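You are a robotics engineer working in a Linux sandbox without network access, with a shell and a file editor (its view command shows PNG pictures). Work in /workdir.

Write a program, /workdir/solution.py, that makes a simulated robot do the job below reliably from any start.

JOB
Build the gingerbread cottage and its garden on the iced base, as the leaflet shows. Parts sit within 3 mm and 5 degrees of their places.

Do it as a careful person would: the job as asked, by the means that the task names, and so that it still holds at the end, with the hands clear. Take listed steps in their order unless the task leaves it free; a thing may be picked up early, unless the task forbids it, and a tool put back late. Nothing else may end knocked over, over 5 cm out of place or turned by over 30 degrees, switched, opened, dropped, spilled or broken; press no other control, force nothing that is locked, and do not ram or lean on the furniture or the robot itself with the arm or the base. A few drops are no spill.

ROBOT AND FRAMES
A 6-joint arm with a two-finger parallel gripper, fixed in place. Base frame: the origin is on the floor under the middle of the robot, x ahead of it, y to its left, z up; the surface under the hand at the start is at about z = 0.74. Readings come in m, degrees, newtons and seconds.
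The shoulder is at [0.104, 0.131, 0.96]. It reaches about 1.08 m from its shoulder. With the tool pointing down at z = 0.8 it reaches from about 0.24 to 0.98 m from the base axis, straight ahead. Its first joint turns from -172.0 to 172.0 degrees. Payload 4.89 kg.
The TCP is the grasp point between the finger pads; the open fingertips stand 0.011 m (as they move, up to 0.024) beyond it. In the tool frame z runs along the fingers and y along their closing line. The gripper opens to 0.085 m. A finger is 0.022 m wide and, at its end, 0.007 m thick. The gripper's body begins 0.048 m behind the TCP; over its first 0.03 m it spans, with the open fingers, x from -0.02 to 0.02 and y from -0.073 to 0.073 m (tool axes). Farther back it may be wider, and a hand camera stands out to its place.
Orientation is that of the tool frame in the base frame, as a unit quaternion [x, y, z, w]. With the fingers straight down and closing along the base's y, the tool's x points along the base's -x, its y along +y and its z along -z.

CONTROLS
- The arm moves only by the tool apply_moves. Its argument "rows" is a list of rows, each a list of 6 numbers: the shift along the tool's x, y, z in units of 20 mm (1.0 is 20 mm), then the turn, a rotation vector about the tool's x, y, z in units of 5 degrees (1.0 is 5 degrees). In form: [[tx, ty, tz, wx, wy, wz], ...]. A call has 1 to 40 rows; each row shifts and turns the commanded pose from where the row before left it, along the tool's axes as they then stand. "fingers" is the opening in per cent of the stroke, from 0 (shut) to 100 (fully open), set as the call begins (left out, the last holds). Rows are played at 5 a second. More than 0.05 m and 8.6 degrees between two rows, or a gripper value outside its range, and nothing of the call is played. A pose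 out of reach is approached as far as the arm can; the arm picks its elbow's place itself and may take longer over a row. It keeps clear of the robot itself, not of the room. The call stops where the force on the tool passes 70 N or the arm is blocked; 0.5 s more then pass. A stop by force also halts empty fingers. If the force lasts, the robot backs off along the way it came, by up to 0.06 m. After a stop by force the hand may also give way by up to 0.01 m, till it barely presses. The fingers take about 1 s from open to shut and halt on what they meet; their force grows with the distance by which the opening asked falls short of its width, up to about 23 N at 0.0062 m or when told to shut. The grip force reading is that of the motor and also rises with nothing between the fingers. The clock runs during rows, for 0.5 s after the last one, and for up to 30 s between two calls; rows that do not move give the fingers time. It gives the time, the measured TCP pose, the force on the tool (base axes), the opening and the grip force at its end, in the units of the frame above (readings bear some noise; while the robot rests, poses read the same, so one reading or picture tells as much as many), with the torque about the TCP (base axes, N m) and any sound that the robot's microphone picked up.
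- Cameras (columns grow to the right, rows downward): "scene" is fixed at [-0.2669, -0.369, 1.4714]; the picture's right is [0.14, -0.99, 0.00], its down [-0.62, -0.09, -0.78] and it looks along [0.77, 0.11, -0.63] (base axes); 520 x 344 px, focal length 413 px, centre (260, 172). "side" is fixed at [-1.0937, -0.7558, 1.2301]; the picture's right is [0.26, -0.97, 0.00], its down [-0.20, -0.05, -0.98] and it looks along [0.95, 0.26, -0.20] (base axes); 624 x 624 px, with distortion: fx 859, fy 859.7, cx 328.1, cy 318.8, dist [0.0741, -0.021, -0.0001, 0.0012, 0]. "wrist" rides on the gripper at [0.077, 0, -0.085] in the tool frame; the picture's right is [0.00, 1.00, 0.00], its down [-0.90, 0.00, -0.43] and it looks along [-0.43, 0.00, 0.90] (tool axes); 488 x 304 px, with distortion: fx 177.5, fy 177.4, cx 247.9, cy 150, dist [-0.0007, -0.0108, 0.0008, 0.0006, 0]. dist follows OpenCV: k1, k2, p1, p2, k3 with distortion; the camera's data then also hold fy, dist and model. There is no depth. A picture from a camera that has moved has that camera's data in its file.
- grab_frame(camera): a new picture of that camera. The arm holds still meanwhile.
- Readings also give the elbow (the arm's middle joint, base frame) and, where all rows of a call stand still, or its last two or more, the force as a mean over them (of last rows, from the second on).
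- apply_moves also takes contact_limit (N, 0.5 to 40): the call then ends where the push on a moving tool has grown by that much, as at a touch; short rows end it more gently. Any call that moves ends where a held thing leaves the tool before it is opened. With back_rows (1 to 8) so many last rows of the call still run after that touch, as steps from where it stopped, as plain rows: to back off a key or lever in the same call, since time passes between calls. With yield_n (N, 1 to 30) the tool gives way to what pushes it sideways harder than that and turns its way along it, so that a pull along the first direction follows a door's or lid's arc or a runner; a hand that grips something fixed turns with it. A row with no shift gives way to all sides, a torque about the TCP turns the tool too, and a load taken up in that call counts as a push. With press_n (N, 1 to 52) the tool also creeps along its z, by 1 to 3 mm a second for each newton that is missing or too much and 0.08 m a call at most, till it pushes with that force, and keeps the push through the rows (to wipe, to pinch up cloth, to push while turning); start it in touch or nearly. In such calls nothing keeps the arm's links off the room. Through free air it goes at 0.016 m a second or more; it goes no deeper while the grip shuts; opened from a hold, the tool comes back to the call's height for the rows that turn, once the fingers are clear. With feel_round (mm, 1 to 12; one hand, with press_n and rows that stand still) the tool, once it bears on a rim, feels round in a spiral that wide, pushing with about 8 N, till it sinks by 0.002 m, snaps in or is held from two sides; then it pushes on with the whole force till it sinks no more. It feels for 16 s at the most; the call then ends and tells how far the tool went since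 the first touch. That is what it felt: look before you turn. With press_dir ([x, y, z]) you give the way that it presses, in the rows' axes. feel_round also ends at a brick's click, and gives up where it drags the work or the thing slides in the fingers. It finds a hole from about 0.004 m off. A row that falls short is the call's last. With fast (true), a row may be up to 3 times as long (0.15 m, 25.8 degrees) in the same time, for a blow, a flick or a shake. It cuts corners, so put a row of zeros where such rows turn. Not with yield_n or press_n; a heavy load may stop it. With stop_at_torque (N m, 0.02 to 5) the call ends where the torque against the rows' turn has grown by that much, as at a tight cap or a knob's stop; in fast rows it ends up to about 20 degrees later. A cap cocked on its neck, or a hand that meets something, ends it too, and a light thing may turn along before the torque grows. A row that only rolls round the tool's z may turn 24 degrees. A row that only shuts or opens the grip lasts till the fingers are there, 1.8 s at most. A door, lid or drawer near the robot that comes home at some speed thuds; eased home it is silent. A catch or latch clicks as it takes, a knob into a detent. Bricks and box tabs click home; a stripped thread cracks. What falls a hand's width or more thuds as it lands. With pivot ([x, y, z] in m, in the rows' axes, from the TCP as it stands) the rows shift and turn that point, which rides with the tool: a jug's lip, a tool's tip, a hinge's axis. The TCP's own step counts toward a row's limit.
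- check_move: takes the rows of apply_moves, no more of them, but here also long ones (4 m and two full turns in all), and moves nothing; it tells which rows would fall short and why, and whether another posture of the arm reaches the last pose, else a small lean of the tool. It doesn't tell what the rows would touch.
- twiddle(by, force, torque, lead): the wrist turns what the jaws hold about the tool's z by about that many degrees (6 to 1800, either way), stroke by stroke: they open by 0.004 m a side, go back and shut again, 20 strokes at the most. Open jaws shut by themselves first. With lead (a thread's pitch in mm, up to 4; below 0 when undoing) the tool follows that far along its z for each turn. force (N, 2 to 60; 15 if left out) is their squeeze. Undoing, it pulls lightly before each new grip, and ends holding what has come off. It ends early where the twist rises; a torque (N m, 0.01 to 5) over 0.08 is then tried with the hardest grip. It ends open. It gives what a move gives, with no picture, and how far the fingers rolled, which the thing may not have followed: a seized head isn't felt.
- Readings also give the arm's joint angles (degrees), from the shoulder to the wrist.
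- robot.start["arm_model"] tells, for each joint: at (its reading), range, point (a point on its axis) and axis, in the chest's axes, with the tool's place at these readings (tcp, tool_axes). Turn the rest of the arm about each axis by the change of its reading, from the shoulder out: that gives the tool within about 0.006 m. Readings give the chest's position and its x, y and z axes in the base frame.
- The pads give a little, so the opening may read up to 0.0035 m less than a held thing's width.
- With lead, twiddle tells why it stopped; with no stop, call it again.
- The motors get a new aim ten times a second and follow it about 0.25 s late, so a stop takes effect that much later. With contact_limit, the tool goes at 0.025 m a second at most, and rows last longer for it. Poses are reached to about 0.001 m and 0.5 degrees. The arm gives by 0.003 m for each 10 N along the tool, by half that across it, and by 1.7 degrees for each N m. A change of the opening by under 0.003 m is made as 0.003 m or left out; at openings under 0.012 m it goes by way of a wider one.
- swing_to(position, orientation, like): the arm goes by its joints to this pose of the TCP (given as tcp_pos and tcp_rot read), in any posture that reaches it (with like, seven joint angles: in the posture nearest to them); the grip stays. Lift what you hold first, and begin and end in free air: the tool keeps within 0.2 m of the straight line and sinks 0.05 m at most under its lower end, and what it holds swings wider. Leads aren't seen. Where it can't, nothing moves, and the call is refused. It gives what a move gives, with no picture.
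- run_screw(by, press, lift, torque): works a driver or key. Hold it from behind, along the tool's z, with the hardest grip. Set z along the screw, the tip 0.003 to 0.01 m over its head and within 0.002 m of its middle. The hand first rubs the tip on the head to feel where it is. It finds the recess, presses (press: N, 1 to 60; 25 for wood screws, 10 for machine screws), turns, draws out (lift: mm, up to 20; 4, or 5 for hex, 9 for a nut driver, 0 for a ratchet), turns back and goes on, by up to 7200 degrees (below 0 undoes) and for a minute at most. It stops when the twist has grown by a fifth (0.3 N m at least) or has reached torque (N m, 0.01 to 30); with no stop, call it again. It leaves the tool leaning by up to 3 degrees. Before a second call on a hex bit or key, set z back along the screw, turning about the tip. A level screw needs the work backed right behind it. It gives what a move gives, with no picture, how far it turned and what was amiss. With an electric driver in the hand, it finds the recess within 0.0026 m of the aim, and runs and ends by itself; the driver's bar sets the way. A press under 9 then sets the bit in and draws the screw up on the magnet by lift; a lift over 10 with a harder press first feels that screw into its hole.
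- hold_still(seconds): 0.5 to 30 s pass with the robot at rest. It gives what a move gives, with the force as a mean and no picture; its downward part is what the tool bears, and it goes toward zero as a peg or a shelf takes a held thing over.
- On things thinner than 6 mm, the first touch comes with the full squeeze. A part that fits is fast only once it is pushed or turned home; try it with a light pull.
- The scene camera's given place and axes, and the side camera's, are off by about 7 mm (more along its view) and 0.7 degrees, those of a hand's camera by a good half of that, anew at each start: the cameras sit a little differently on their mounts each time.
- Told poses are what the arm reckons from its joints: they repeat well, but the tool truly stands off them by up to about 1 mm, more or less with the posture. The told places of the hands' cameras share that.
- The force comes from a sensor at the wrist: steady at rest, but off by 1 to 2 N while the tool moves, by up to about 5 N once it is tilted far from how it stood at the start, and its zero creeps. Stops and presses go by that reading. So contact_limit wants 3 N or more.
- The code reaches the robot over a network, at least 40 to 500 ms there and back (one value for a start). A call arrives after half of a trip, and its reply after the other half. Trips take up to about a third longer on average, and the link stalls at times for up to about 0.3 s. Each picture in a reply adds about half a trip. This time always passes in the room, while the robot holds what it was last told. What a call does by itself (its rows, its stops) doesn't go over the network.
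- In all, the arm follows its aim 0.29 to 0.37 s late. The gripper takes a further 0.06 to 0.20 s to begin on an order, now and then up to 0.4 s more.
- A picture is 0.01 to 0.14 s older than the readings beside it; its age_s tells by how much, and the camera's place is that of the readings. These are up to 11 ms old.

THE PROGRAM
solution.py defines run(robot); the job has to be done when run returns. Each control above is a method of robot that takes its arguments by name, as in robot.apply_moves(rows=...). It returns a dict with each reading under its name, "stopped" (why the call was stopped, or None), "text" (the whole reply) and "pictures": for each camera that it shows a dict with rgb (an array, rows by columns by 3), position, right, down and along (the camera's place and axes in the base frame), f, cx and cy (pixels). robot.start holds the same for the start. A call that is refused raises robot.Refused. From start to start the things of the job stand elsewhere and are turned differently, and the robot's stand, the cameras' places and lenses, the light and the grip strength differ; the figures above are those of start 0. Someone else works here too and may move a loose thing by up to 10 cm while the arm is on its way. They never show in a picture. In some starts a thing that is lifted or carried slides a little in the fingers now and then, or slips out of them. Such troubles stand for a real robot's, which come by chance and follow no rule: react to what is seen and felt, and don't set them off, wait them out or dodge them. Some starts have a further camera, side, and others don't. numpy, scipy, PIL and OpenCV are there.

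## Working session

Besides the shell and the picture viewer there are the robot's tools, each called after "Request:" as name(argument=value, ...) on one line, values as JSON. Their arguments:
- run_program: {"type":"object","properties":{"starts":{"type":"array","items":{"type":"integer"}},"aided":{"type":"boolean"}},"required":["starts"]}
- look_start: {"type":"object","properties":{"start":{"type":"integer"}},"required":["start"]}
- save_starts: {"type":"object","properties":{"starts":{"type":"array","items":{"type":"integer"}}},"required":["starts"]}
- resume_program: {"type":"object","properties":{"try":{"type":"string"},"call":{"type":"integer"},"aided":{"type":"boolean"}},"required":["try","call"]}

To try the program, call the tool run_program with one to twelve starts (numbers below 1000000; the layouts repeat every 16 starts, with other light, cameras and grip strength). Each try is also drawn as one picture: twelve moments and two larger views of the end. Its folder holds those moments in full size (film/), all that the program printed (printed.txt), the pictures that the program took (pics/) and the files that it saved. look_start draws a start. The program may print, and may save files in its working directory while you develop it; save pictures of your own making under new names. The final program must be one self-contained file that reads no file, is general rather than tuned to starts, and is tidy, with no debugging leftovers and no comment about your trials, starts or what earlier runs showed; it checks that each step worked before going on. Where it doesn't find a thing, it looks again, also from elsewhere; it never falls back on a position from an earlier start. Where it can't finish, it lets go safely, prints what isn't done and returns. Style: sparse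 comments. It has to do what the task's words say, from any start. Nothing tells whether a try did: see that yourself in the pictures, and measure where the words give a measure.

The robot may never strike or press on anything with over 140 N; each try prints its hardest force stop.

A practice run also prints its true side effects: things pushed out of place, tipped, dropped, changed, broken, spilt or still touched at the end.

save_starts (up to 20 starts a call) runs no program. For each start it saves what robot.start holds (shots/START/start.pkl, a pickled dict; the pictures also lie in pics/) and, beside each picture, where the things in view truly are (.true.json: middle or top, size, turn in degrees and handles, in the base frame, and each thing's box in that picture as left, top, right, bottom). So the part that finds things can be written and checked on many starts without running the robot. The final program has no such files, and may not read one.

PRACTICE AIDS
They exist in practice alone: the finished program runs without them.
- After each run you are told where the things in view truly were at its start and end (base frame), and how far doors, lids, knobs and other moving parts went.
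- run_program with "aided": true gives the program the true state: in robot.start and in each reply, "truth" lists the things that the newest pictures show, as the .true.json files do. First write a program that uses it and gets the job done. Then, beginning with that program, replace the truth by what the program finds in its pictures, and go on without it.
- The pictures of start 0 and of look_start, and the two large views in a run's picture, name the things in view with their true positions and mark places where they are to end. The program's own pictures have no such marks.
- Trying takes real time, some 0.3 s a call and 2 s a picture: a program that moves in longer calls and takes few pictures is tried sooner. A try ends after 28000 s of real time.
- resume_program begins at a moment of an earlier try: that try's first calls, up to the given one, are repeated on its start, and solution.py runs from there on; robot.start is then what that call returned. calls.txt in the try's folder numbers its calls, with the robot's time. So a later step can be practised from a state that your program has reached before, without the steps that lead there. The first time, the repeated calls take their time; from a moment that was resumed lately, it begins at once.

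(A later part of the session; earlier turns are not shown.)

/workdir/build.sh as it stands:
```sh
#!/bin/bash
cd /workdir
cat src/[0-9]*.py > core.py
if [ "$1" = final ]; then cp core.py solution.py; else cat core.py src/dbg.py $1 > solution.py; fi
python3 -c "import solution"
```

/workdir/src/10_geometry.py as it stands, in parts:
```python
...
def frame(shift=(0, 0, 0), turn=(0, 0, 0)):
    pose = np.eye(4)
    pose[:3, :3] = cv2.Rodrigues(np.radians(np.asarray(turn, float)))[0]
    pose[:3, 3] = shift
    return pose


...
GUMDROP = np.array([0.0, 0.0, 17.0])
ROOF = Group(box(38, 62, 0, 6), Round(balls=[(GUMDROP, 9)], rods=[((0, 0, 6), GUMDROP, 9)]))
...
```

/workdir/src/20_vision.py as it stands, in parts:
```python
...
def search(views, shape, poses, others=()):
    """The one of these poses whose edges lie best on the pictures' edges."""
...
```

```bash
            view = self.look_at(carry(self.board, ICING * UP), heading, elevation, 185)
            board = search([view], BASE_TOP, around(self.board, x=(10, 1), y=(10, 1), z=(8, 4)))
            board, share = refine([view], BASE_TOP, board, (5, 5, 8, 2, 2, 2), reaches=(4, 3, 2, 1.5))
            if share > 0.5:
                views.append(view)
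                boards.append(board)
        if len(views) < 4:
            raise Trouble('the iced base was not seen well enough')
        self.mount, self.board, miss = calibrate(views, boards, self.board)
        if miss > 0.5:
            raise Trouble('the views of the base do not agree')
        bare = carry(self.board, [(x, y, 0) for x in span(160, 20) for y in (-130, 130)])
        grey = np.median(np.vstack([colours[seen] for colours, seen in (view.colours(bare) for view in views)]), 0)
        self.tint = np.array([1, 1, 0.92]) * grey[1] / grey

    def board_in(self, view):
        """The board's pose as this picture shows it, which cancels the arm's own error here."""
        board, share = refine([view], BASE_TOP, self.board, (1, 1, 0.5, 0, 0, 0.2), self.screens())
        return board if share > 0.5 else self.board

    def tool_balls(self):
        balls = hand_balls(self.arm.opening)
        if self.load:
            rims = np.vstack([self.load.shape.edges(1e4 * np.array(eye))[::2, :3] for eye in ((0, 1, 0), (1, 0.5, -1))])
            balls = np.vstack([balls, np.column_stack([carry(self.held, rims), np.zeros(len(rims))])])
        return balls

    def room(self, stations, balls, things):
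        return clearance(np.vstack([np.vstack([placed(pose, balls), self.arm.link_balls(joints)])
                                    for pose, joints in stations]), things)

    def legs(self, corners):
        """The stations on each leg of a way through these poses, or None where the joints don't allow it."""
        pose, joints, legs = self.arm.tool, self.arm.joints, []
        for corner in corners:
            found = self.arm.route(pose, joints, corner)
            if found is None:
                return None
            legs.append(found[2])
            pose, joints = found[2][-1]
        return legs

    def plan(self, goal, margin=2.0, via=None, then=None):
        """The lowest free way to the goal: up, across and down. The arm has to have room for a last move to then."""
        arm, things, balls = self.arm, self.things(), self.tool_balls()
        if clearance(placed(goal, balls), things) < margin:
            return None
        low, high = sorted((arm.aim[2, 3], goal[2, 3]))
        for height in (low, *np.arange(high, self.board[2, 3] + 330, 20)):
            for marks in ([] if via is None else [[arm.aim, via, goal]]) + [[arm.aim, goal]]:
                corners = [raised(pose, max(height - pose[2, 3], 0)) for pose in marks] + [goal]
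                legs = self.legs(corners + [goal if then is None else then])
                if (legs and clearance(arm.link_balls(legs[-1][-1][1]), things) > 2
                        and self.room(sum(legs[1:-2], []), balls, things) > 12
                        and self.room(legs[-2], balls, things) >= margin):
                    return [c for c, last in zip(corners, [arm.aim] + corners) if max(gap(c, last)) > 0.01] or [goal]
        return None

    def travel(self, goals, step=TRAVEL_STEP, **options):
        """Goes to the first of these poses that has a free way, and gives its index."""
        for index, goal in enumerate(goals):
            plan = self.plan(goal, **options)
            if plan:
                self.arm.move(*plan, step=step)
                return index
        raise Trouble('no way is free')

    def reach(self, part, grips, opening, back):
        """Brings the open hand to stand back from the first grip (in the part's frame) that has room; gives that grip."""
        self.arm.fingers(opening)
        things, balls = self.things(part), hand_balls(opening)
        for grip in grips:
            tool = part.pose @ grip
            hover = tool @ frame((0, 0, -back))
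            if min(clearance(placed(tool @ frame((0, 0, -k)), balls), things) for k in (0, back / 2)) > 1:
                plan = self.plan(hover, then=tool)
                if plan:
                    self.arm.move(*plan)
                    return grip
        raise Trouble('the hand has no room to take it')

    def grasp(self, part, grip, back, width, light=False):
        """Comes in along the fingers and shuts them on the part."""
        arm, tool = self.arm, part.pose @ grip
        arm.move(tool @ frame((0, 0, -back)))
        if arm.feel(tool, 5, 5) > 2:
            raise Trouble('the fingers met something')
        if light:
            for short in (0.3, 0.5, 0.6, 0.6):
                arm.fingers(width + 7)
                arm.fingers(width - short)
                if arm.squeeze > 2:
                    break
        else:
            arm.fingers(width - 3)
        if arm.squeeze < 0.8 or abs(arm.opening - width) > 2.9:
            raise Trouble('the fingers did not close on it')
        self.load, self.held, arm.holding = part, inv(arm.tool) @ part.pose, True

    def release(self, back):
        """Opens the fingers and draws them back."""
        arm = self.arm
        self.load.pose = arm.tool @ self.held
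        self.load, self.held, arm.holding = None, None, False
        arm.fingers(min(arm.opening + 15, 85))
        arm.move(arm.aim @ frame((0, 0, -back)), step=10)

    def lose_load(self):
        part = self.load
        part.pose, part.hint = None, carry(self.arm.tool @ self.held, part.middle)
        self.load, self.held, self.arm.holding = None, None, False

    def back_off(self):
        """Gets the hand clear after a step that failed."""
        arm = self.arm
        if not self.load:
            arm.fingers(min(max(arm.opening + 12, 22), 85))
            arm.feel(arm.aim @ frame((0, 0, -40)), 10, 5)
        arm.feel(raised(arm.aim, 25 if self.load else 50), 10, 5)
E
cat > src/50_parts.py <<'E'


# ---------------------------------------------------------------- the parts

class Part:
    """home and place are in the board frame. pose is where the part was last seen; if None, hint is where to look."""
    middle = np.zeros(3)
    lies_loose = False

    def __init__(self, bench, name, shape, home, place):
        self.bench, self.arm = bench, bench.arm
        self.name, self.shape, self.place = name, shape, place
        self.home, self.hint = home, carry(bench.board, home[:3, 3])
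        self.pose = None
        self.done = False
        self.tries = 0

    def fit(self, views, pose, doubt):
        return refine(views, self.shape, pose, doubt, self.bench.screens(self))

    def in_place(self):
        place = self.bench.board @ self.place
        return (np.linalg.norm(carry(self.pose, self.middle) - carry(place, self.middle)) < 3
                and self.askew(inv(place) @ self.pose) < 5)

    def askew(self, turned):
        return min(gap(turned, way)[1] for way in (np.eye(4), HALF_TURN))

    def advance(self):
        """Takes the next step with this part. It is done once it is seen in its place."""
        if self.bench.load is not self:
            if self.pose is None or not self.confirm():
                self.hint = self.hint if self.pose is None else carry(self.pose, self.middle)
                self.pose = None
                self.hunt()
            self.done = self.in_place()
            if self.done:
                return
        self.tries += 1
        if self.bench.load is not self:
            self.fetch()
        self.put()


class Biscuit(Part):
    """A wall, gable or tree. It waits in a rack and goes entry mm down into slots or notches.

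    grip is the height at which it is taken, and stop a flat spot of icing beside its place.
    """
    SEATED = (3, 0.7, 0.5, 4, 0.2, 0.5)
    LOOSE = (3, 3, 3, 4, 3, 3)
    CARRY_HEIGHT = 22

    def __init__(self, bench, name, shape, home, place, grip, entry, stop):
        super().__init__(bench, name, shape, home, place)
        self.grip, self.entry, self.stop = grip, entry, stop
        self.middle = shape.middle
        self.pose = bench.board @ home
        self.fragile = shape in (NOTCHED_TREE, POINTED_TREE)
        self.views = []

    def doubt(self):
        local = inv(self.bench.board @ self.home) @ self.pose
        return self.SEATED if abs(local[1:3, 3]).max() < 1.5 else self.LOOSE

    def confirm(self):
        bench = self.bench
        lengthwise = (inv(bench.board) @ self.pose)[:3, 0]
        heading = 150 if abs(lengthwise[0]) > 0.7 else 125
        guess, self.views = self.pose, []
        for turn in (0, -100):
            self.views.append(bench.look_at(carry(guess, self.middle), heading + turn, 60, 135 + self.middle[2]))
            pose = search(self.views, self.shape, around(guess, x=(5, 1), rx=(7, 0.7)), bench.screens(self))
            pose, share = self.fit(self.views, pose, self.doubt())
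            if share > 0.45:
                self.pose = pose
                if turn or self.doubt() == self.SEATED or self.in_place():
                    return True
        return False

    def hunt(self):
        bench = self.bench
        colour = is_green if self.fragile else is_brown
        known = bench.known(self)
        for overview in bench.overviews(np.r_[self.hint[:2], bench.board[2, 3]]):
            mask = cv2.erode((patch(overview, colour, known) > 0).astype(np.uint8), np.ones((2, 2), np.uint8))
            _, _, stats, centres = cv2.connectedComponentsWithStats(mask)
            points = [overview.at_height(centre, bench.board[2, 3] + 20)
                      for centre, area in zip(centres[1:], stats[1:, 4]) if area > 60]
            points = [point for point in points if (abs(carry(inv(bench.board), point)[:2]) < (520, 220)).all()]
            for point in sorted(points, key=lambda point: np.linalg.norm(point - self.hint))[:2]:
                self.views = [bench.look_at(point, heading, 58, 220) for heading in (20, 90, 160)]
                patches = [patch(view, colour, known) for view in self.views]
                upturn = frame(self.middle, (0, 180, 0)) @ frame(-self.middle)
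                fits = [self.fit(self.views, pose @ way, self.LOOSE)
                        for pose in best_covers(self.views, patches, self.shape, point) for way in (np.eye(4), upturn)]
                pose, share = max(fits, key=lambda fit: fit[1])
                if share > 0.5:
                    self.pose = pose
                    return
        raise Trouble('it was not found')

    def fetch(self):
        bench, arm = self.bench, self.arm
        top = self.shape.high[2]
        back = top + 28 - self.grip
        grips = sorted((hand_down((0, 0, self.grip), heading) for heading in (0, 180)),
                       key=lambda grip: gap(self.pose @ grip, bench.board @ hand_down((0, 0, 0), 170))[1])
        grip = bench.reach(self, grips, 24, back + 6)
        pose, share = self.fit(self.views + [bench.look()], self.pose, self.doubt())
        if share < 0.4:
            raise Trouble('it is no longer there')
        self.pose = pose
        bench.grasp(self, grip, back, 7, self.fragile)
        shift = (grip @ bench.held)[:3, 3] * (1, 0, 1)
        bench.held = inv(grip) @ frame(shift)
        arm.move(arm.aim @ frame((0, 0, -18)), step=6)

    def touch_down(self, stop):
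        """Sets the foot on flat icing, which levels the part and tells how deep it hangs in the fingers."""
        bench, arm = self.bench, self.arm
        arm.feel(raised(stop @ inv(bench.held), -1.5), 3 if self.fragile else 5)
        sunk = (arm.tool @ bench.held - stop)[2, 3]
        bench.held = inv(arm.tool) @ raised(arm.tool @ bench.held, -sunk)
        return sunk

    def sight(self):
        """Measures the base and the held part in one picture, and gives the board's pose."""
        bench, view = self.bench, self.bench.look()
        bench.held = inv(view.tool) @ refine([view], self.shape, view.tool @ bench.held, (0, 0.5, 0, 0.5, 0, 0.5))[0]
        return bench.board_in(view)

    def corner_first(self, seat):
        """Dips one corner into the slot, draws it to the slot's end and lets the rest follow."""
        arm, half = self.arm, self.shape.outline[0, 0]
        tilt = np.degrees(np.arcsin(3 / half))

        def corner_at(x, z, tilt):
            return seat @ frame((half + x, 0, z), (0, tilt, 0)) @ frame((-half, 0, 0)) @ inv(self.bench.held)

        arm.land(corner_at(-2.5, 13, tilt))
        if arm.feel(corner_at(-2.5, 5.5, tilt), 3):
            return False
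        arm.move(corner_at(1.5, 5.5, tilt), corner_at(1.5, 5, 0), corner_at(0, 4, 0), step=1.5)
        return arm.feel(corner_at(0, -2.5, 0), 3 if self.fragile else 5) < 5

    def straight_down(self, seat):
        arm, goal = self.arm, seat @ inv(self.bench.held)
        arm.land(raised(goal, self.entry + 10))
        return arm.feel(raised(goal, -2.5), 3 if self.fragile else 5) < 8

    def put(self):
        bench, arm = self.bench, self.arm
        facing = bench.board @ hand_down((0, 0, 0), 135)
        places = sorted((self.place, self.place @ HALF_TURN), key=lambda p: gap(bench.board @ p @ inv(bench.held), facing)[1])
        stops = [bench.board @ frame((*self.stop, ICING) - self.place[:3, 3]) @ place for place in places]
        hovers = [raised(stop @ inv(bench.held), self.CARRY_HEIGHT) for stop in stops]
        along = min((bench.board @ frame((np.copysign(165, self.home[0, 3]), self.stop[1], ICING + self.CARRY_HEIGHT))
                     @ way @ inv(bench.held) for way in (np.eye(4), HALF_TURN)), key=lambda via: gap(via, arm.aim)[1])
        choice = bench.travel(hovers, step=14, via=along if gap(arm.aim, hovers[0])[0] > 150 else None)
        place, stop = places[choice], stops[choice]
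        for miss in (0, 0.8, -0.8, 1.6, -1.6):
            self.touch_down(stop)
            above = raised(bench.board @ place @ inv(bench.held), self.entry + 14)
            arm.move(raised(arm.aim, above[2, 3] - arm.aim[2, 3]), above, step=12)
            board = self.sight()
            if self.entry == 10:
                seated = self.corner_first(board @ place @ frame((0, miss, 0)))
            else:
                seated = self.straight_down(board @ place @ frame((miss, 0, 0)))
            if seated:
                bench.release(self.shape.high[2] - self.grip + 45)
                return
            arm.move(raised(above, 6), raised(stop @ inv(bench.held), above[2, 3] + 6 - (stop @ inv(bench.held))[2, 3]), step=8)
        raise Trouble('it did not go into its place')


class Knobbed(Part):
    """A part that is found by a round knob of one colour."""

    def knobs(self, view, height):
        """Knobs in the picture that aren't on a part that is in its place."""
        fixed = [(part.shape, part.pose) for part in self.bench.parts if part.done]
        points = blobs(view, self.colour, height, self.radius)
        return [point for point in points if not any(
            shape.hides(carry(inv(pose), point[None]), carry(inv(pose), view.eye))[0] for shape, pose in fixed)]

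    def triangulate(self, point):
        """Two close views of the knob near this point, and its middle. None if it doesn't show in both."""
        views, points = [], []
        for heading in (45, 135, 90, 200):
            view = self.bench.look_at(point, heading, 64, 175)
            seen = [p for p in self.knobs(view, point[2]) if np.linalg.norm(p - point) < 60]
            if seen:
                point = min(seen, key=lambda p: np.linalg.norm(p - point))
                views.append(view)
                points.append(point)
            if len(views) == 2:
                return views, crossing([view.eye for view in views], points)
            if heading == 135 and not views:
                break
        return None

    def hunt(self):
        bench = self.bench
        for overview in bench.overviews(np.r_[self.hint[:2], bench.board[2, 3]]):
            points = [point for point in self.knobs(overview, bench.board[2, 3] + 15)
                      if (abs(carry(inv(bench.board), point)[:2]) < (540, 260)).all()]
            for point in sorted(points, key=lambda point: np.linalg.norm(point - self.hint))[:3]:
                found = self.triangulate(point)
                self.pose = found and self.measure(*found)
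                if self.pose is not None:
                    return
        raise Trouble('it was not found')


class Roof(Knobbed):
    colour, radius = staticmethod(is_red), 10
    lies_loose = True

    def measure(self, views, knob):
        poses = np.vstack([around(yawed(knob, yaw), rx=(48, 4), ry=(48, 4)) for yaw in range(0, 180, 4)])
        poses = np.roll(poses, len(poses) // 2 - 312, 0) @ frame(-GUMDROP)
        pose = search(views, ROOF, poses)
        pose, share = self.fit(views, search(views, ROOF, around(pose, x=(4, 2), y=(4, 2), z=(4, 2), rz=(3, 1.5))), (3,) * 6)
        return pose if share > 0.55 else None

    def confirm(self):
        heading = 90 if self.pose[2, 2] > 0.9 else 90 + np.copysign(50, (inv(self.bench.board) @ self.pose)[0, 2])
        views = [self.bench.look_at(self.pose[:3, 3], heading, 60, 200)]
        pose = search(views, ROOF, around(self.pose, x=(6, 1), y=(6, 1), rz=(6, 1.5)), self.bench.screens(self))
        self.pose, share = self.fit(views, pose, (2, 2, 1, 2, 2, 3))
        return share > 0.5 and self.in_place()

    def fetch(self):
        bench, arm = self.bench, self.arm
        facing = bench.board @ hand_down((0, 0, 0), 90)
        grips = sorted((hand_down((0, 0, 32), heading) for heading in range(0, 360, 45)),
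                       key=lambda grip: gap(self.pose @ grip, facing)[1] + 400 * abs(grip[1, 0]))
        grip = bench.reach(self, grips, 40, 45)
        view = bench.look()
        pose, share = self.fit([view], self.pose, (2, 2, 1, 1, 1, 2))
        if share < 0.55 or not any(np.linalg.norm(p - carry(pose, GUMDROP)) < 5
                                   for p in blobs(view, is_red, carry(pose, GUMDROP)[2], self.radius)):
            self.pose = None
            raise Trouble('it is no longer there')
        self.pose = pose
        bench.grasp(self, grip, 22, 18)
        arm.move(arm.aim @ frame((0, 0, -40)), step=8)

    def sight(self):
        bench, view = self.bench, self.bench.look()
        knob = from_axes(carry(view.tool @ bench.held, GUMDROP), view.tool[:3, 0], view.tool[:3, 2])
        poses = around(knob, x=(10, 1), z=(12, 1), ry=(6, 1.5)) @ inv(knob) @ view.tool @ bench.held
        pose, share = refine([view], ROOF, search([view], ROOF, poses), (1, 0.5, 1, 1, 1, 1))
        if share > 0.4:
            bench.held = inv(view.tool) @ pose
        return bench.board_in(view)

    def put(self):
        bench, arm = self.bench, self.arm
        ways = sorted((np.eye(4), HALF_TURN), key=lambda way: -(self.place @ way @ inv(bench.held))[2, 0])

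        def tool_at(board, x, z):
            return board @ self.place @ frame((x, 0, z)) @ way @ inv(bench.held)

        way = ways[bench.travel([bench.board @ self.place @ frame((-6, 0, 28)) @ way @ inv(bench.held) for way in ways], 14)]
        board = self.sight()
        arm.move(tool_at(board, -1.5, 14))
        left = arm.feel(tool_at(board, -1.5, -4), 3.5)
        if not 1 < left < 6.5:
            raise Trouble('it did not come to lie on the gables')
        bench.release(40)


class Stick(Part):
    lies_loose = True

    def __init__(self, bench, name, shape, home, place):
        super().__init__(bench, name, shape, home, place)
        self.pose = bench.board @ home
        self.views = []

    def askew(self, turned):
        return min(angle(turned[:3, 1], way) for way in ((0, 1, 0), (0, -1, 0)))

    def confirm(self):
        bench = self.bench
        self.views = [bench.look_at(self.pose[:3, 3], 45, 64.5, 170)]
        pose = search(self.views, STICK, around(self.pose, x=(5, 1), y=(20, 1)), bench.screens(self))
        self.pose, share = self.fit(self.views, pose, (3, 3, 1, 1, 0, 2))
        return share > 0.45

    def hunt(self):
        raise Trouble('it was not found')

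    def fetch(self):
        bench, arm = self.bench, self.arm
        facing = bench.board @ hand_down((0, 0, 0), 90)
        grips = sorted((hand_down((0, 0, fingertip(12) - 4), heading) for heading in (90, -90)),
                       key=lambda grip: gap(self.pose @ grip, facing)[1])
        grip = bench.reach(self, grips, 32, 30)
        pose, share = self.fit(self.views + [bench.look()], self.pose, (3, 3, 1, 1, 0, 2))
        if share < 0.4:
            raise Trouble('it is no longer there')
        self.pose = pose
        bench.grasp(self, grip, 14, 12)
        arm.move(raised(arm.aim, 30), step=8)

    def put(self):
        bench, arm = self.bench, self.arm
        facing = bench.board @ hand_down((0, 0, 0), 90)
        places = sorted((self.place, self.place @ HALF_TURN), key=lambda p: gap(bench.board @ p @ inv(bench.held), facing)[1])
        place = places[bench.travel([bench.board @ raised(place, 22) @ inv(bench.held) for place in places], 14)]
        view = bench.look()
        bench.held = inv(view.tool) @ refine([view], STICK, view.tool @ bench.held, (0.5, 1, 2, 1, 0, 0.5))[0]
        goal = bench.board_in(view) @ place @ inv(bench.held)
        arm.move(raised(goal, 12))
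        if arm.feel(raised(goal, -2), 3) > 9:
            raise Trouble('it did not come to lie on the ridge')
        bench.release(40)


class Lollipop(Knobbed):
    """It is planted with the hand aslant. If it can't be taken that way, it is first laid on a free spot."""
    colour, radius = staticmethod(is_orange), 15
    FREE_SPOT = (240, -60, 15)

    def askew(self, turned):
        return angle(turned[:3, 2], UP)

    def measure(self, views, knob):
        screens = self.bench.screens(self)
        ball = search(views, BALL, around(frame(knob), x=(5, 1), y=(5, 1), z=(8, 1)), screens)
        ball, share = refine(views, BALL, ball, (3, 3, 3, 0, 0, 0), screens)
        if share < 0.5:
            return None
        poses = np.array([ball @ yawed((0, 0, 0), yaw) @ frame(turn=(0, 90 - dip, 0))
                          for yaw in range(0, 360, 2) for dip in range(-14, 27, 2)])
        pose, share = self.fit(views, whitest(views, poses), (1, 1, 1, 3, 3, 0))
        return pose if share > 0.5 else None

    def confirm(self):
        views = [self.bench.look_at(carry(self.pose, TIP / 2), heading, 50, 170) for heading in (170, 230)]
        tip = self.pose @ frame(TIP)
        pose = search(views, LOLLIPOP, around(tip, z=(6, 2), rx=(12, 1), ry=(12, 1)) @ frame(-TIP), self.bench.screens(self))
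        self.pose, share = self.fit(views, pose, (2, 2, 2, 3, 3, 0))
        return share > 0.5

    @staticmethod
    def plantable(held):
        stick = -held[:3, 2]
        return 24 < angle(stick, UP) < 60 and angle(stick * (1, 1, 0), (1, 0, 0)) < 35

    def grips(self):
        """Ways to take the ball from above, the handiest first."""
        ball, stick = self.pose[:3, 3], -self.pose[:3, 2]
        rated = []
        for lean, toward, heading in itertools.product((0, 12, 24, 36, 48), range(0, 360, 30), range(0, 360, 15)):
            tool = yawed(ball, toward) @ frame(turn=(0, lean, 0)) @ hand_down((0, 0, 0), heading - toward)
            local = stick @ tool[:3, :3]
            if (lean or not toward) and abs(local[1]) < 0.6 and local[2] > -0.2:
                grip = inv(self.pose) @ tool @ frame((2, 0, 8 - fingertip(30)))
                cost = abs(angle(local, UP) - 42) if self.plantable(inv(grip)) else 200 + lean
                rated.append((cost + 100 * abs(local[1]), len(rated), grip))
        return [grip for _, _, grip in sorted(rated)]

    def fetch(self):
        bench, arm = self.bench, self.arm
        grip = bench.reach(self, self.grips(), 44, 45)
        pose, share = self.fit([bench.look()], self.pose, (1, 1, 1, 1, 1, 0))
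        if share < 0.4:
            self.pose = None
            raise Trouble('it is no longer there')
        self.pose = frame(pose[:3, 3] - self.pose[:3, 3]) @ self.pose
        bench.grasp(self, grip, 22, 28.5)
        arm.move(raised(arm.aim, 40), step=8)

    def lay_aside(self):
        bench, arm = self.bench, self.arm
        turned = inv(bench.board) @ arm.aim @ bench.held
        turned[:3, 3] = 0
        poses = sorted((yawed(self.FREE_SPOT, yaw) @ turned for yaw in range(0, 360, 15)), key=lambda pose: pose[1, 2])
        goals = [bench.board @ pose @ inv(bench.held) for pose in poses]
        goal = goals[bench.travel([raised(goal, 30) for goal in goals], 14)]
        arm.feel(raised(goal, -2), 3)
        bench.release(45)
        self.pose, self.hint = None, self.pose[:3, 3]

    def sight(self):
        bench, view = self.bench, self.bench.look()
        ball = from_axes(carry(view.tool, bench.held[:3, 3]), view.tool[:3, 0], view.tool[:3, 2])
        poses = around(ball, x=(10, 1), z=(10, 1), ry=(15, 1.5)) @ inv(ball) @ view.tool @ bench.held
        pose, share = refine([view], LOLLIPOP, search([view], LOLLIPOP, poses), (1, 1, 1, 2, 2, 0))
        if share > 0.4:
            bench.held = inv(view.tool) @ pose
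        return view

    def put(self):
        bench, arm = self.bench, self.arm
        if not self.plantable(bench.held):
            return self.lay_aside()
        places = sorted((self.place @ yawed((0, 0, 0), yaw) for yaw in range(0, 360, 15)),
                        key=lambda place: (place @ inv(bench.held))[0, 2])
        things, balls = bench.things(), hand_balls(44)
        places = [p for p in places if clearance(placed(bench.board @ p @ inv(bench.held), balls), things) > 6]
        place = places[bench.travel([bench.board @ raised(place, 30) @ inv(bench.held) for place in places], 14)]
        board = bench.board_in(self.sight())
        for _ in range(5):
            goal = board @ place @ inv(bench.held)
            arm.land(raised(goal, 16))
            if arm.feel(raised(goal, -8), 3.5) < 12:
                return bench.release(45)
            view = self.sight()
            pose = view.tool @ bench.held
            tip = view.at_height(view.project(carry(pose, TIP)), board[2, 3] + ICING)
            bench.held = inv(view.tool) @ frame(tip - carry(pose, TIP)) @ pose
            arm.move(raised(arm.aim, 8), step=6)
        raise Trouble('it did not go into its hole')


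# ---------------------------------------------------------------- the job

def kit(bench):
    """The parts in the leaflet's order."""
    def wall(name, rack, x):
        return Biscuit(bench, name, WALL, rack, yawed((x, HOUSE[1], SLOT_FLOOR), 90), 66, 10, (x - 14, HOUSE[1]))

    def gable(name, rack, y, stop):
        return Biscuit(bench, name, GABLE, rack, frame((HOUSE[0], y, ICING)), 102, 56, (HOUSE[0], stop))

    def roof(name, y, yaw):
        place = yawed((*HOUSE, ICING + 118), yaw) @ frame(turn=(0, 45, 0)) @ frame((41.2, 0, 0))
        return Roof(bench, name, ROOF, frame((240, y, 0)), place)

    return [wall('right wall', RACKS[1], HOUSE[0] + 42), wall('left wall', RACKS[0], HOUSE[0] - 42),
            gable('window gable', RACKS[3], HOUSE[1] + 40, 82), gable('door gable', RACKS[2], HOUSE[1] - 40, -74),
            roof('left roof', -90, 180), roof('right roof', 10, 0),
            Stick(bench, 'candy stick', STICK, frame((355, -40, 20)), frame((*HOUSE, ICING + 124.5))),
            Biscuit(bench, 'notched tree', NOTCHED_TREE, frame((225, 105, 0)), frame((*TREE, SLOT_FLOOR)),
                    72, 10, (88, -5)),
            Biscuit(bench, 'pointed tree', POINTED_TREE, frame((325, 105, 0)), yawed((*TREE, SLOT_FLOOR), 90),
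                    107.5, 82, (100, 18)),
            Lollipop(bench, 'lollipop', LOLLIPOP, frame((-200, 0, 0)), frame((*HOLE, SLOT_FLOOR + 66)))]


def build(bench):
    while not all(part.done for part in bench.parts):
        part = bench.load or next(part for part in bench.parts if not part.done)
        try:
            part.advance()
        except Trouble as trouble:
            print(f'{part.name}: {trouble}')
            part.tries += 1
            if isinstance(trouble, Slipped):
                bench.lose_load()
            bench.back_off()
        if part.tries > 8:
            raise Trouble(f'the {part.name} could not be put in its place')


def run(robot):
    bench = Bench(robot)
    bench.survey()
    bench.parts = kit(bench)
    build(bench)
E
git init -q 2>/dev/null; rm src/40_job.py
cat > src/dbg.py <<'E'


# ---- development only
import pickle, traceback, time, os
_LOG = {'views': [], 'fits': [], 'calls': [], 'held': [], 'truth': []}
_job = [None]
_truth = [None]
def _pic(self, camera):
    r = self.robot.grab_frame(camera=camera)
    _truth[0] = r.get('truth')
    return r['pictures'][camera]
Arm.picture = _pic
def _fmt(pose):
    return '%s %s' % (np.round(pose[:3, 3], 1).tolist(), np.round(turn_of(pose), 1).tolist())
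_view_init = View.__init__
def _vi(self, picture, mount=np.eye(4), tool=None, opening=None, tint=1.0):
    _view_init(self, picture, mount, tool, opening, tint)
    self.n = len(_LOG['views'])
    _LOG['views'].append((picture, mount, tool, opening, tint))
    j = _job[0]
    _LOG['held'].append((j.load.name, j.held, _name(j.load.shape)) if j and j.load else None)
    _LOG['truth'].append(_truth[0])
    if j and j.load and _truth[0]:
        ts = [t for t in _truth[0] if j.load.name.split()[-1] in t['name']]
        if ts:
            t = min(ts, key=lambda t: np.linalg.norm(np.array(t['centre']) * 1000 - tool[:3, 3]))
            print('  T v%d' % self.n, 'true-est', np.round(carry(inv(j.board), np.array(t['centre']) * 1000) - carry(inv(j.board) @ tool @ j.held, j.load.middle), 1), 'tilt', t['tilt'])
View.__init__ = _vi
def _name(shape):
    return [k for k, v in globals().items() if v is shape and k.isupper()][0]
_refine = refine
def refine(views, shape, pose, doubt, *a, **k):
    out = _refine(views, shape, pose, doubt, *a, **k)
    others = a[0] if a else k.get('others', ())
    b = _job[0].board if _job[0].board is not None else np.eye(4)
    pts = [v.project(carry(out[0], v.visible_edges(shape, out[0], others)[:, :3])) for v in views]
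    _LOG['fits'].append(([v.n for v in views], _name(shape), pose, out[0], out[1], pts, b))
    print('  fit#%d %s v%s %.2f by %s at %s' % (len(_LOG['fits']) - 1, _name(shape), [v.n for v in views], out[1], _fmt(inv(pose) @ out[0]), _fmt(inv(b) @ out[0])))
    return out
_note = Arm.note
def _nt(self, reply):
    _note(self, reply)
    self.reply = reply
    _LOG['calls'].append({k: v for k, v in reply.items() if k not in ('pictures', 'arm_model')})
    extra = [l for l in reply['text'].split('\n') if l.split(':')[0] not in ('clock', 'tcp_pos', 'tcp_rot', 'wrist_force', 'mean force', 'torque', 'gripper_width', 'gripper_force', 'joint angles', 'elbow', 'chest position', 'chest axes', "joints allow a turn about the tool's z of") and 'changed by as much' not in l]
    if extra: print('  !! t=%.1f' % reply['clock'], extra)
Arm.note = _nt
def _wrap(cls, name, post=None):
    f = vars(cls)[name]
    def g(self, *a, **k):
        if post is None: print('==', name, getattr(self, 'name', ''), 't=%.0f' % _job[0].arm.reply['clock'], 'cpu %.0f' % time.process_time(), 'call', len(_LOG['calls']) + len(_LOG['views']) - len(_job[0].first_pictures) - 1)
        r = f(self, *a, **k)
        if post: post(self, r, *a, **k)
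        return r
    setattr(cls, name, g)
def _pm(self, r, *goals, **k):
    d, a = gap(self.tool, goals[-1])
    if d > 1.8 or a > 0.7: print('  landed off %.2f mm %.2f deg' % (d, a))
_wrap(Arm, 'move', _pm)
_wrap(Arm, 'feel', lambda self, r, goal, *a, **k: print('  feel left %.2f' % r, np.round((inv(goal) @ self.tool)[:3, 3], 1), 'stop' if self.stopped else '', self.force, 'w %.1f g %.1f' % (self.opening, self.squeeze)))
_wrap(Bench, 'grasp', lambda self, r, *a, **k: print('  grasped w %.1f g %.1f' % (self.arm.opening, self.arm.squeeze), 'held', _fmt(self.held)))
_wrap(Bench, 'survey', lambda self, r: print('  mount', _fmt(self.mount), 'board', _fmt(self.board), 'tint', np.round(self.tint, 2)))
_wrap(Biscuit, 'touch_down', lambda self, r, *a: print('  touch-down: hung lower by %.1f' % r))
for _c in (Part, Biscuit, Knobbed, Roof, Stick, Lollipop):
    for _n in list(vars(_c)):
        if _n in ('fetch', 'put', 'hunt', 'confirm', 'lay_aside', 'stand_up', 'regrip'): _wrap(_c, _n)
_job_init = Bench.__init__
def _ji(self, robot):
    _job[0] = self
    _job_init(self, robot)
Bench.__init__ = _ji
_run = run
def run(robot):
    try:
        _run(robot)
    except Exception:
        print(traceback.format_exc())
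    finally:
        print('\n' * 30)
        print('END t=%.0f cpu %.0f views %d' % (_job[0].arm.reply['clock'], time.process_time(), len(_LOG['views'])), 'not done:', [p.name for p in _job[0].parts if not p.done])
        pickle.dump(_LOG, open('log.pkl', 'wb'))
E
rm -rf .git; ./build.sh
```

```text
(no output)
```

```bash
cd /workdir && python3 - <<'E'
p='src/50_parts.py'; s=open(p).read()
s=s.replace('''        poses = np.roll(poses, len(poses) // 2 - 312, 0) @ frame(-GUMDROP)
        pose = search(views, ROOF, poses)
''','''        pose = search(views, ROOF, poses @ frame(-GUMDROP))
''')
open(p,'w').write(s)
E
./build.sh
```

```text
(no output)
```

Request:
run_program(starts=[7], aided=true)

```text
start 7: the program ran to its end; ended at 838 s after 419 calls; force stops 0; side effects: cottage lolly is still touched; picture: runs/020_start7/film.png
truly, at the start (base frame, m): gingerbread wall middle [0.633, 0.003, 0.783], turned -135.0 degrees; gingerbread wall middle [0.682, -0.046, 0.783], turned -135.0 degrees; door gable middle [0.732, -0.096, 0.809], turned -135.0 degrees; window gable middle [0.781, -0.145, 0.809], turned -135.0 degrees; gingerbread roof middle [0.258, -0.385, 0.763], turned -45.0 degrees; gingerbread roof middle [0.329, -0.456, 0.763], turned -45.0 degrees; striped candy stick middle [0.212, -0.502, 0.77], turned -135.0 degrees; notched tree biscuit middle [0.406, -0.513, 0.791], turned -135.0 degrees; pointed tree biscuit middle [0.336, -0.583, 0.802], turned -135.0 degrees; orange lollipop middle [0.739, -0.249, 0.756], turned -112.0 degrees; iced cottage base middle [0.491, -0.279, 0.759], turned -135.0 degrees; grey biscuit board middle [0.491, -0.279, 0.755], turned -135.0 degrees; cottage leaflet middle [0.865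, -0.396, 0.873], turned -147.0 degrees
truly, at the end (base frame, m): gingerbread wall middle [0.546, -0.232, 0.791], turned 135.0 degrees; gingerbread wall middle [0.486, -0.291, 0.791], turned 135.0 degrees; door gable middle [0.488, -0.233, 0.827], turned -135.0 degrees; window gable middle [0.545, -0.289, 0.827], turned -136.0 degrees; gingerbread roof middle [0.542, -0.234, 0.867], turned 45.0 degrees; gingerbread roof middle [0.49, -0.287, 0.867], turned -135.0 degrees; striped candy stick middle [0.516, -0.26, 0.892], turned -135.0 degrees; notched tree biscuit middle [0.412, -0.31, 0.799], turned -135.0 degrees; pointed tree biscuit middle [0.412, -0.309, 0.81], turned 135.0 degrees; orange lollipop middle [0.466, -0.381, 0.841], turned 94.0 degrees; iced cottage base middle [0.491, -0.279, 0.759], turned -135.0 degrees; grey biscuit board middle [0.491, -0.279, 0.755], turned -135.0 degrees; cottage leaflet middle [0.865, -0.396, 0.873], turned -147.0 degrees

== hunt lollipop t=757 cpu 26 call 373
  fit#89 BALL v[93, 94] 0.65 by [-0.3, 0.2, -0.8] [0.0, 0.0, 0.0] at [93.6, 52.9, 32.4] [0.0, 0.0, 134.9]
  fit#90 LOLLIPOP v[93, 94] 0.72 by [-0.1, -0.2, 0.1] [-0.1, -0.7, 0.0] at [93.6, 52.7, 32.5] [1.8, 71.3, -2.6]
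== fetch lollipop t=771 cpu 27 call 380
  fit#91 LOLLIPOP v[95] 0.55 by [0.3, -0.2, 0.4] [-0.1, -0.0, 0.0] at [94.0, 52.5, 32.3] [1.8, 71.3, -2.6]
  feel left 0.00 [ 0.3  0.3 -0.2]  [-0.6 -0.2 -0.2] w 42.9 g 0.0
  grasped w 28.5 g 7.8 held [-2.3, -0.4, 16.0] [7.1, -131.7, -3.8]
== put lollipop t=786 cpu 27 call 387
  T v96 true-est [  4.    2.4 -25. ] tilt 9
  fit#92 LOLLIPOP v[96] 0.37 by [0.2, -0.4, 0.3] [-0.1, -0.0, -0.0] at [84.5, 53.4, 104.8] [18.8, 1.9, 178.8]
  fit#93 BASE_TOP v[96] 0.99 by [0.3, -0.5, -0.2] [0.0, 0.0, 0.0] at [0.3, -0.5, -0.2] [0.0, 0.0, 0.0]
  feel left 16.62 [-12.6  -0.3 -10.8] stop [-0.3 -0.9 -1.5] w 27.9 g 7.7
  T v97 true-est [  3.9   1.9 -22.8] tilt 9
  fit#94 LOLLIPOP v[97] 0.52 by [-0.3, -0.3, 0.3] [-0.1, 1.0, 0.0] at [78.7, 51.7, 83.7] [8.6, 1.0, -179.4]
  feel left 17.77 [-14.5   0.2 -10.3] stop [ 0.  -1.2 -1.8] w 27.9 g 7.8
  T v98 true-est [  4.5   1.6 -24. ] tilt 5
  fit#95 LOLLIPOP v[98] 0.59 by [0.2, -0.2, 0.2] [0.1, -0.0, -0.0] at [84.0, 51.9, 84.2] [2.2, 0.2, -179.6]
  feel left 17.38 [-14.3  -0.   -9.9] stop [ 0.  -1.2 -2. ] w 27.9 g 7.7
  T v99 true-est [  2.8   1.3 -23.5] tilt 4
  fit#96 LOLLIPOP v[99] 0.63 by [0.1, -0.0, 0.1] [-0.3, 0.4, 0.0] at [83.0, 51.8, 83.9] [3.2, 1.0, -179.8]
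  feel left 16.94 [-14.2   0.1  -9.3] stop [ 0.  -1.  -2.5] w 27.9 g 7.8
  T v100 true-est [  1.4  -0.  -23.2] tilt 3
  fit#97 LOLLIPOP v[100] 0.51 by [0.0, -0.1, 0.0] [0.5, 0.1, -0.0] at [71.5, 50.5, 82.9] [23.4, 1.5, -178.1]
  feel left 16.92 [-16.1   0.1  -5.2] stop [-0.1 -0.8 -2.1] w 27.9 g 7.8
  T v101 true-est [  9.2   2.1 -25.2] tilt 17
  fit#98 LOLLIPOP v[101] 0.45 by [-0.2, -0.3, -0.4] [0.4, 0.6, -0.0] at [82.4, 51.9, 85.5] [6.2, 1.1, 179.7]
lollipop: it did not go into its hole
  feel left 0.00 [-0.2 -0.1 -0.1]  [ 0.2 -0.5 -2.6] w 27.9 g 7.5
Traceback (most recent call last):
  File "solution.py", line 1489, in run
    _run(robot)
    ~~~~^^^^^^^
  File "solution.py", line 1414, in run
    build(bench)
    ~~~~~^^^^^^^
  File "solution.py", line 1407, in build
    raise Trouble(f'the {part.name} could not be put in its place')
<run_path>.Trouble: the lollipop could not be put in its place
































END t=838 cpu 29 views 102 not done: ['lollipop']
```

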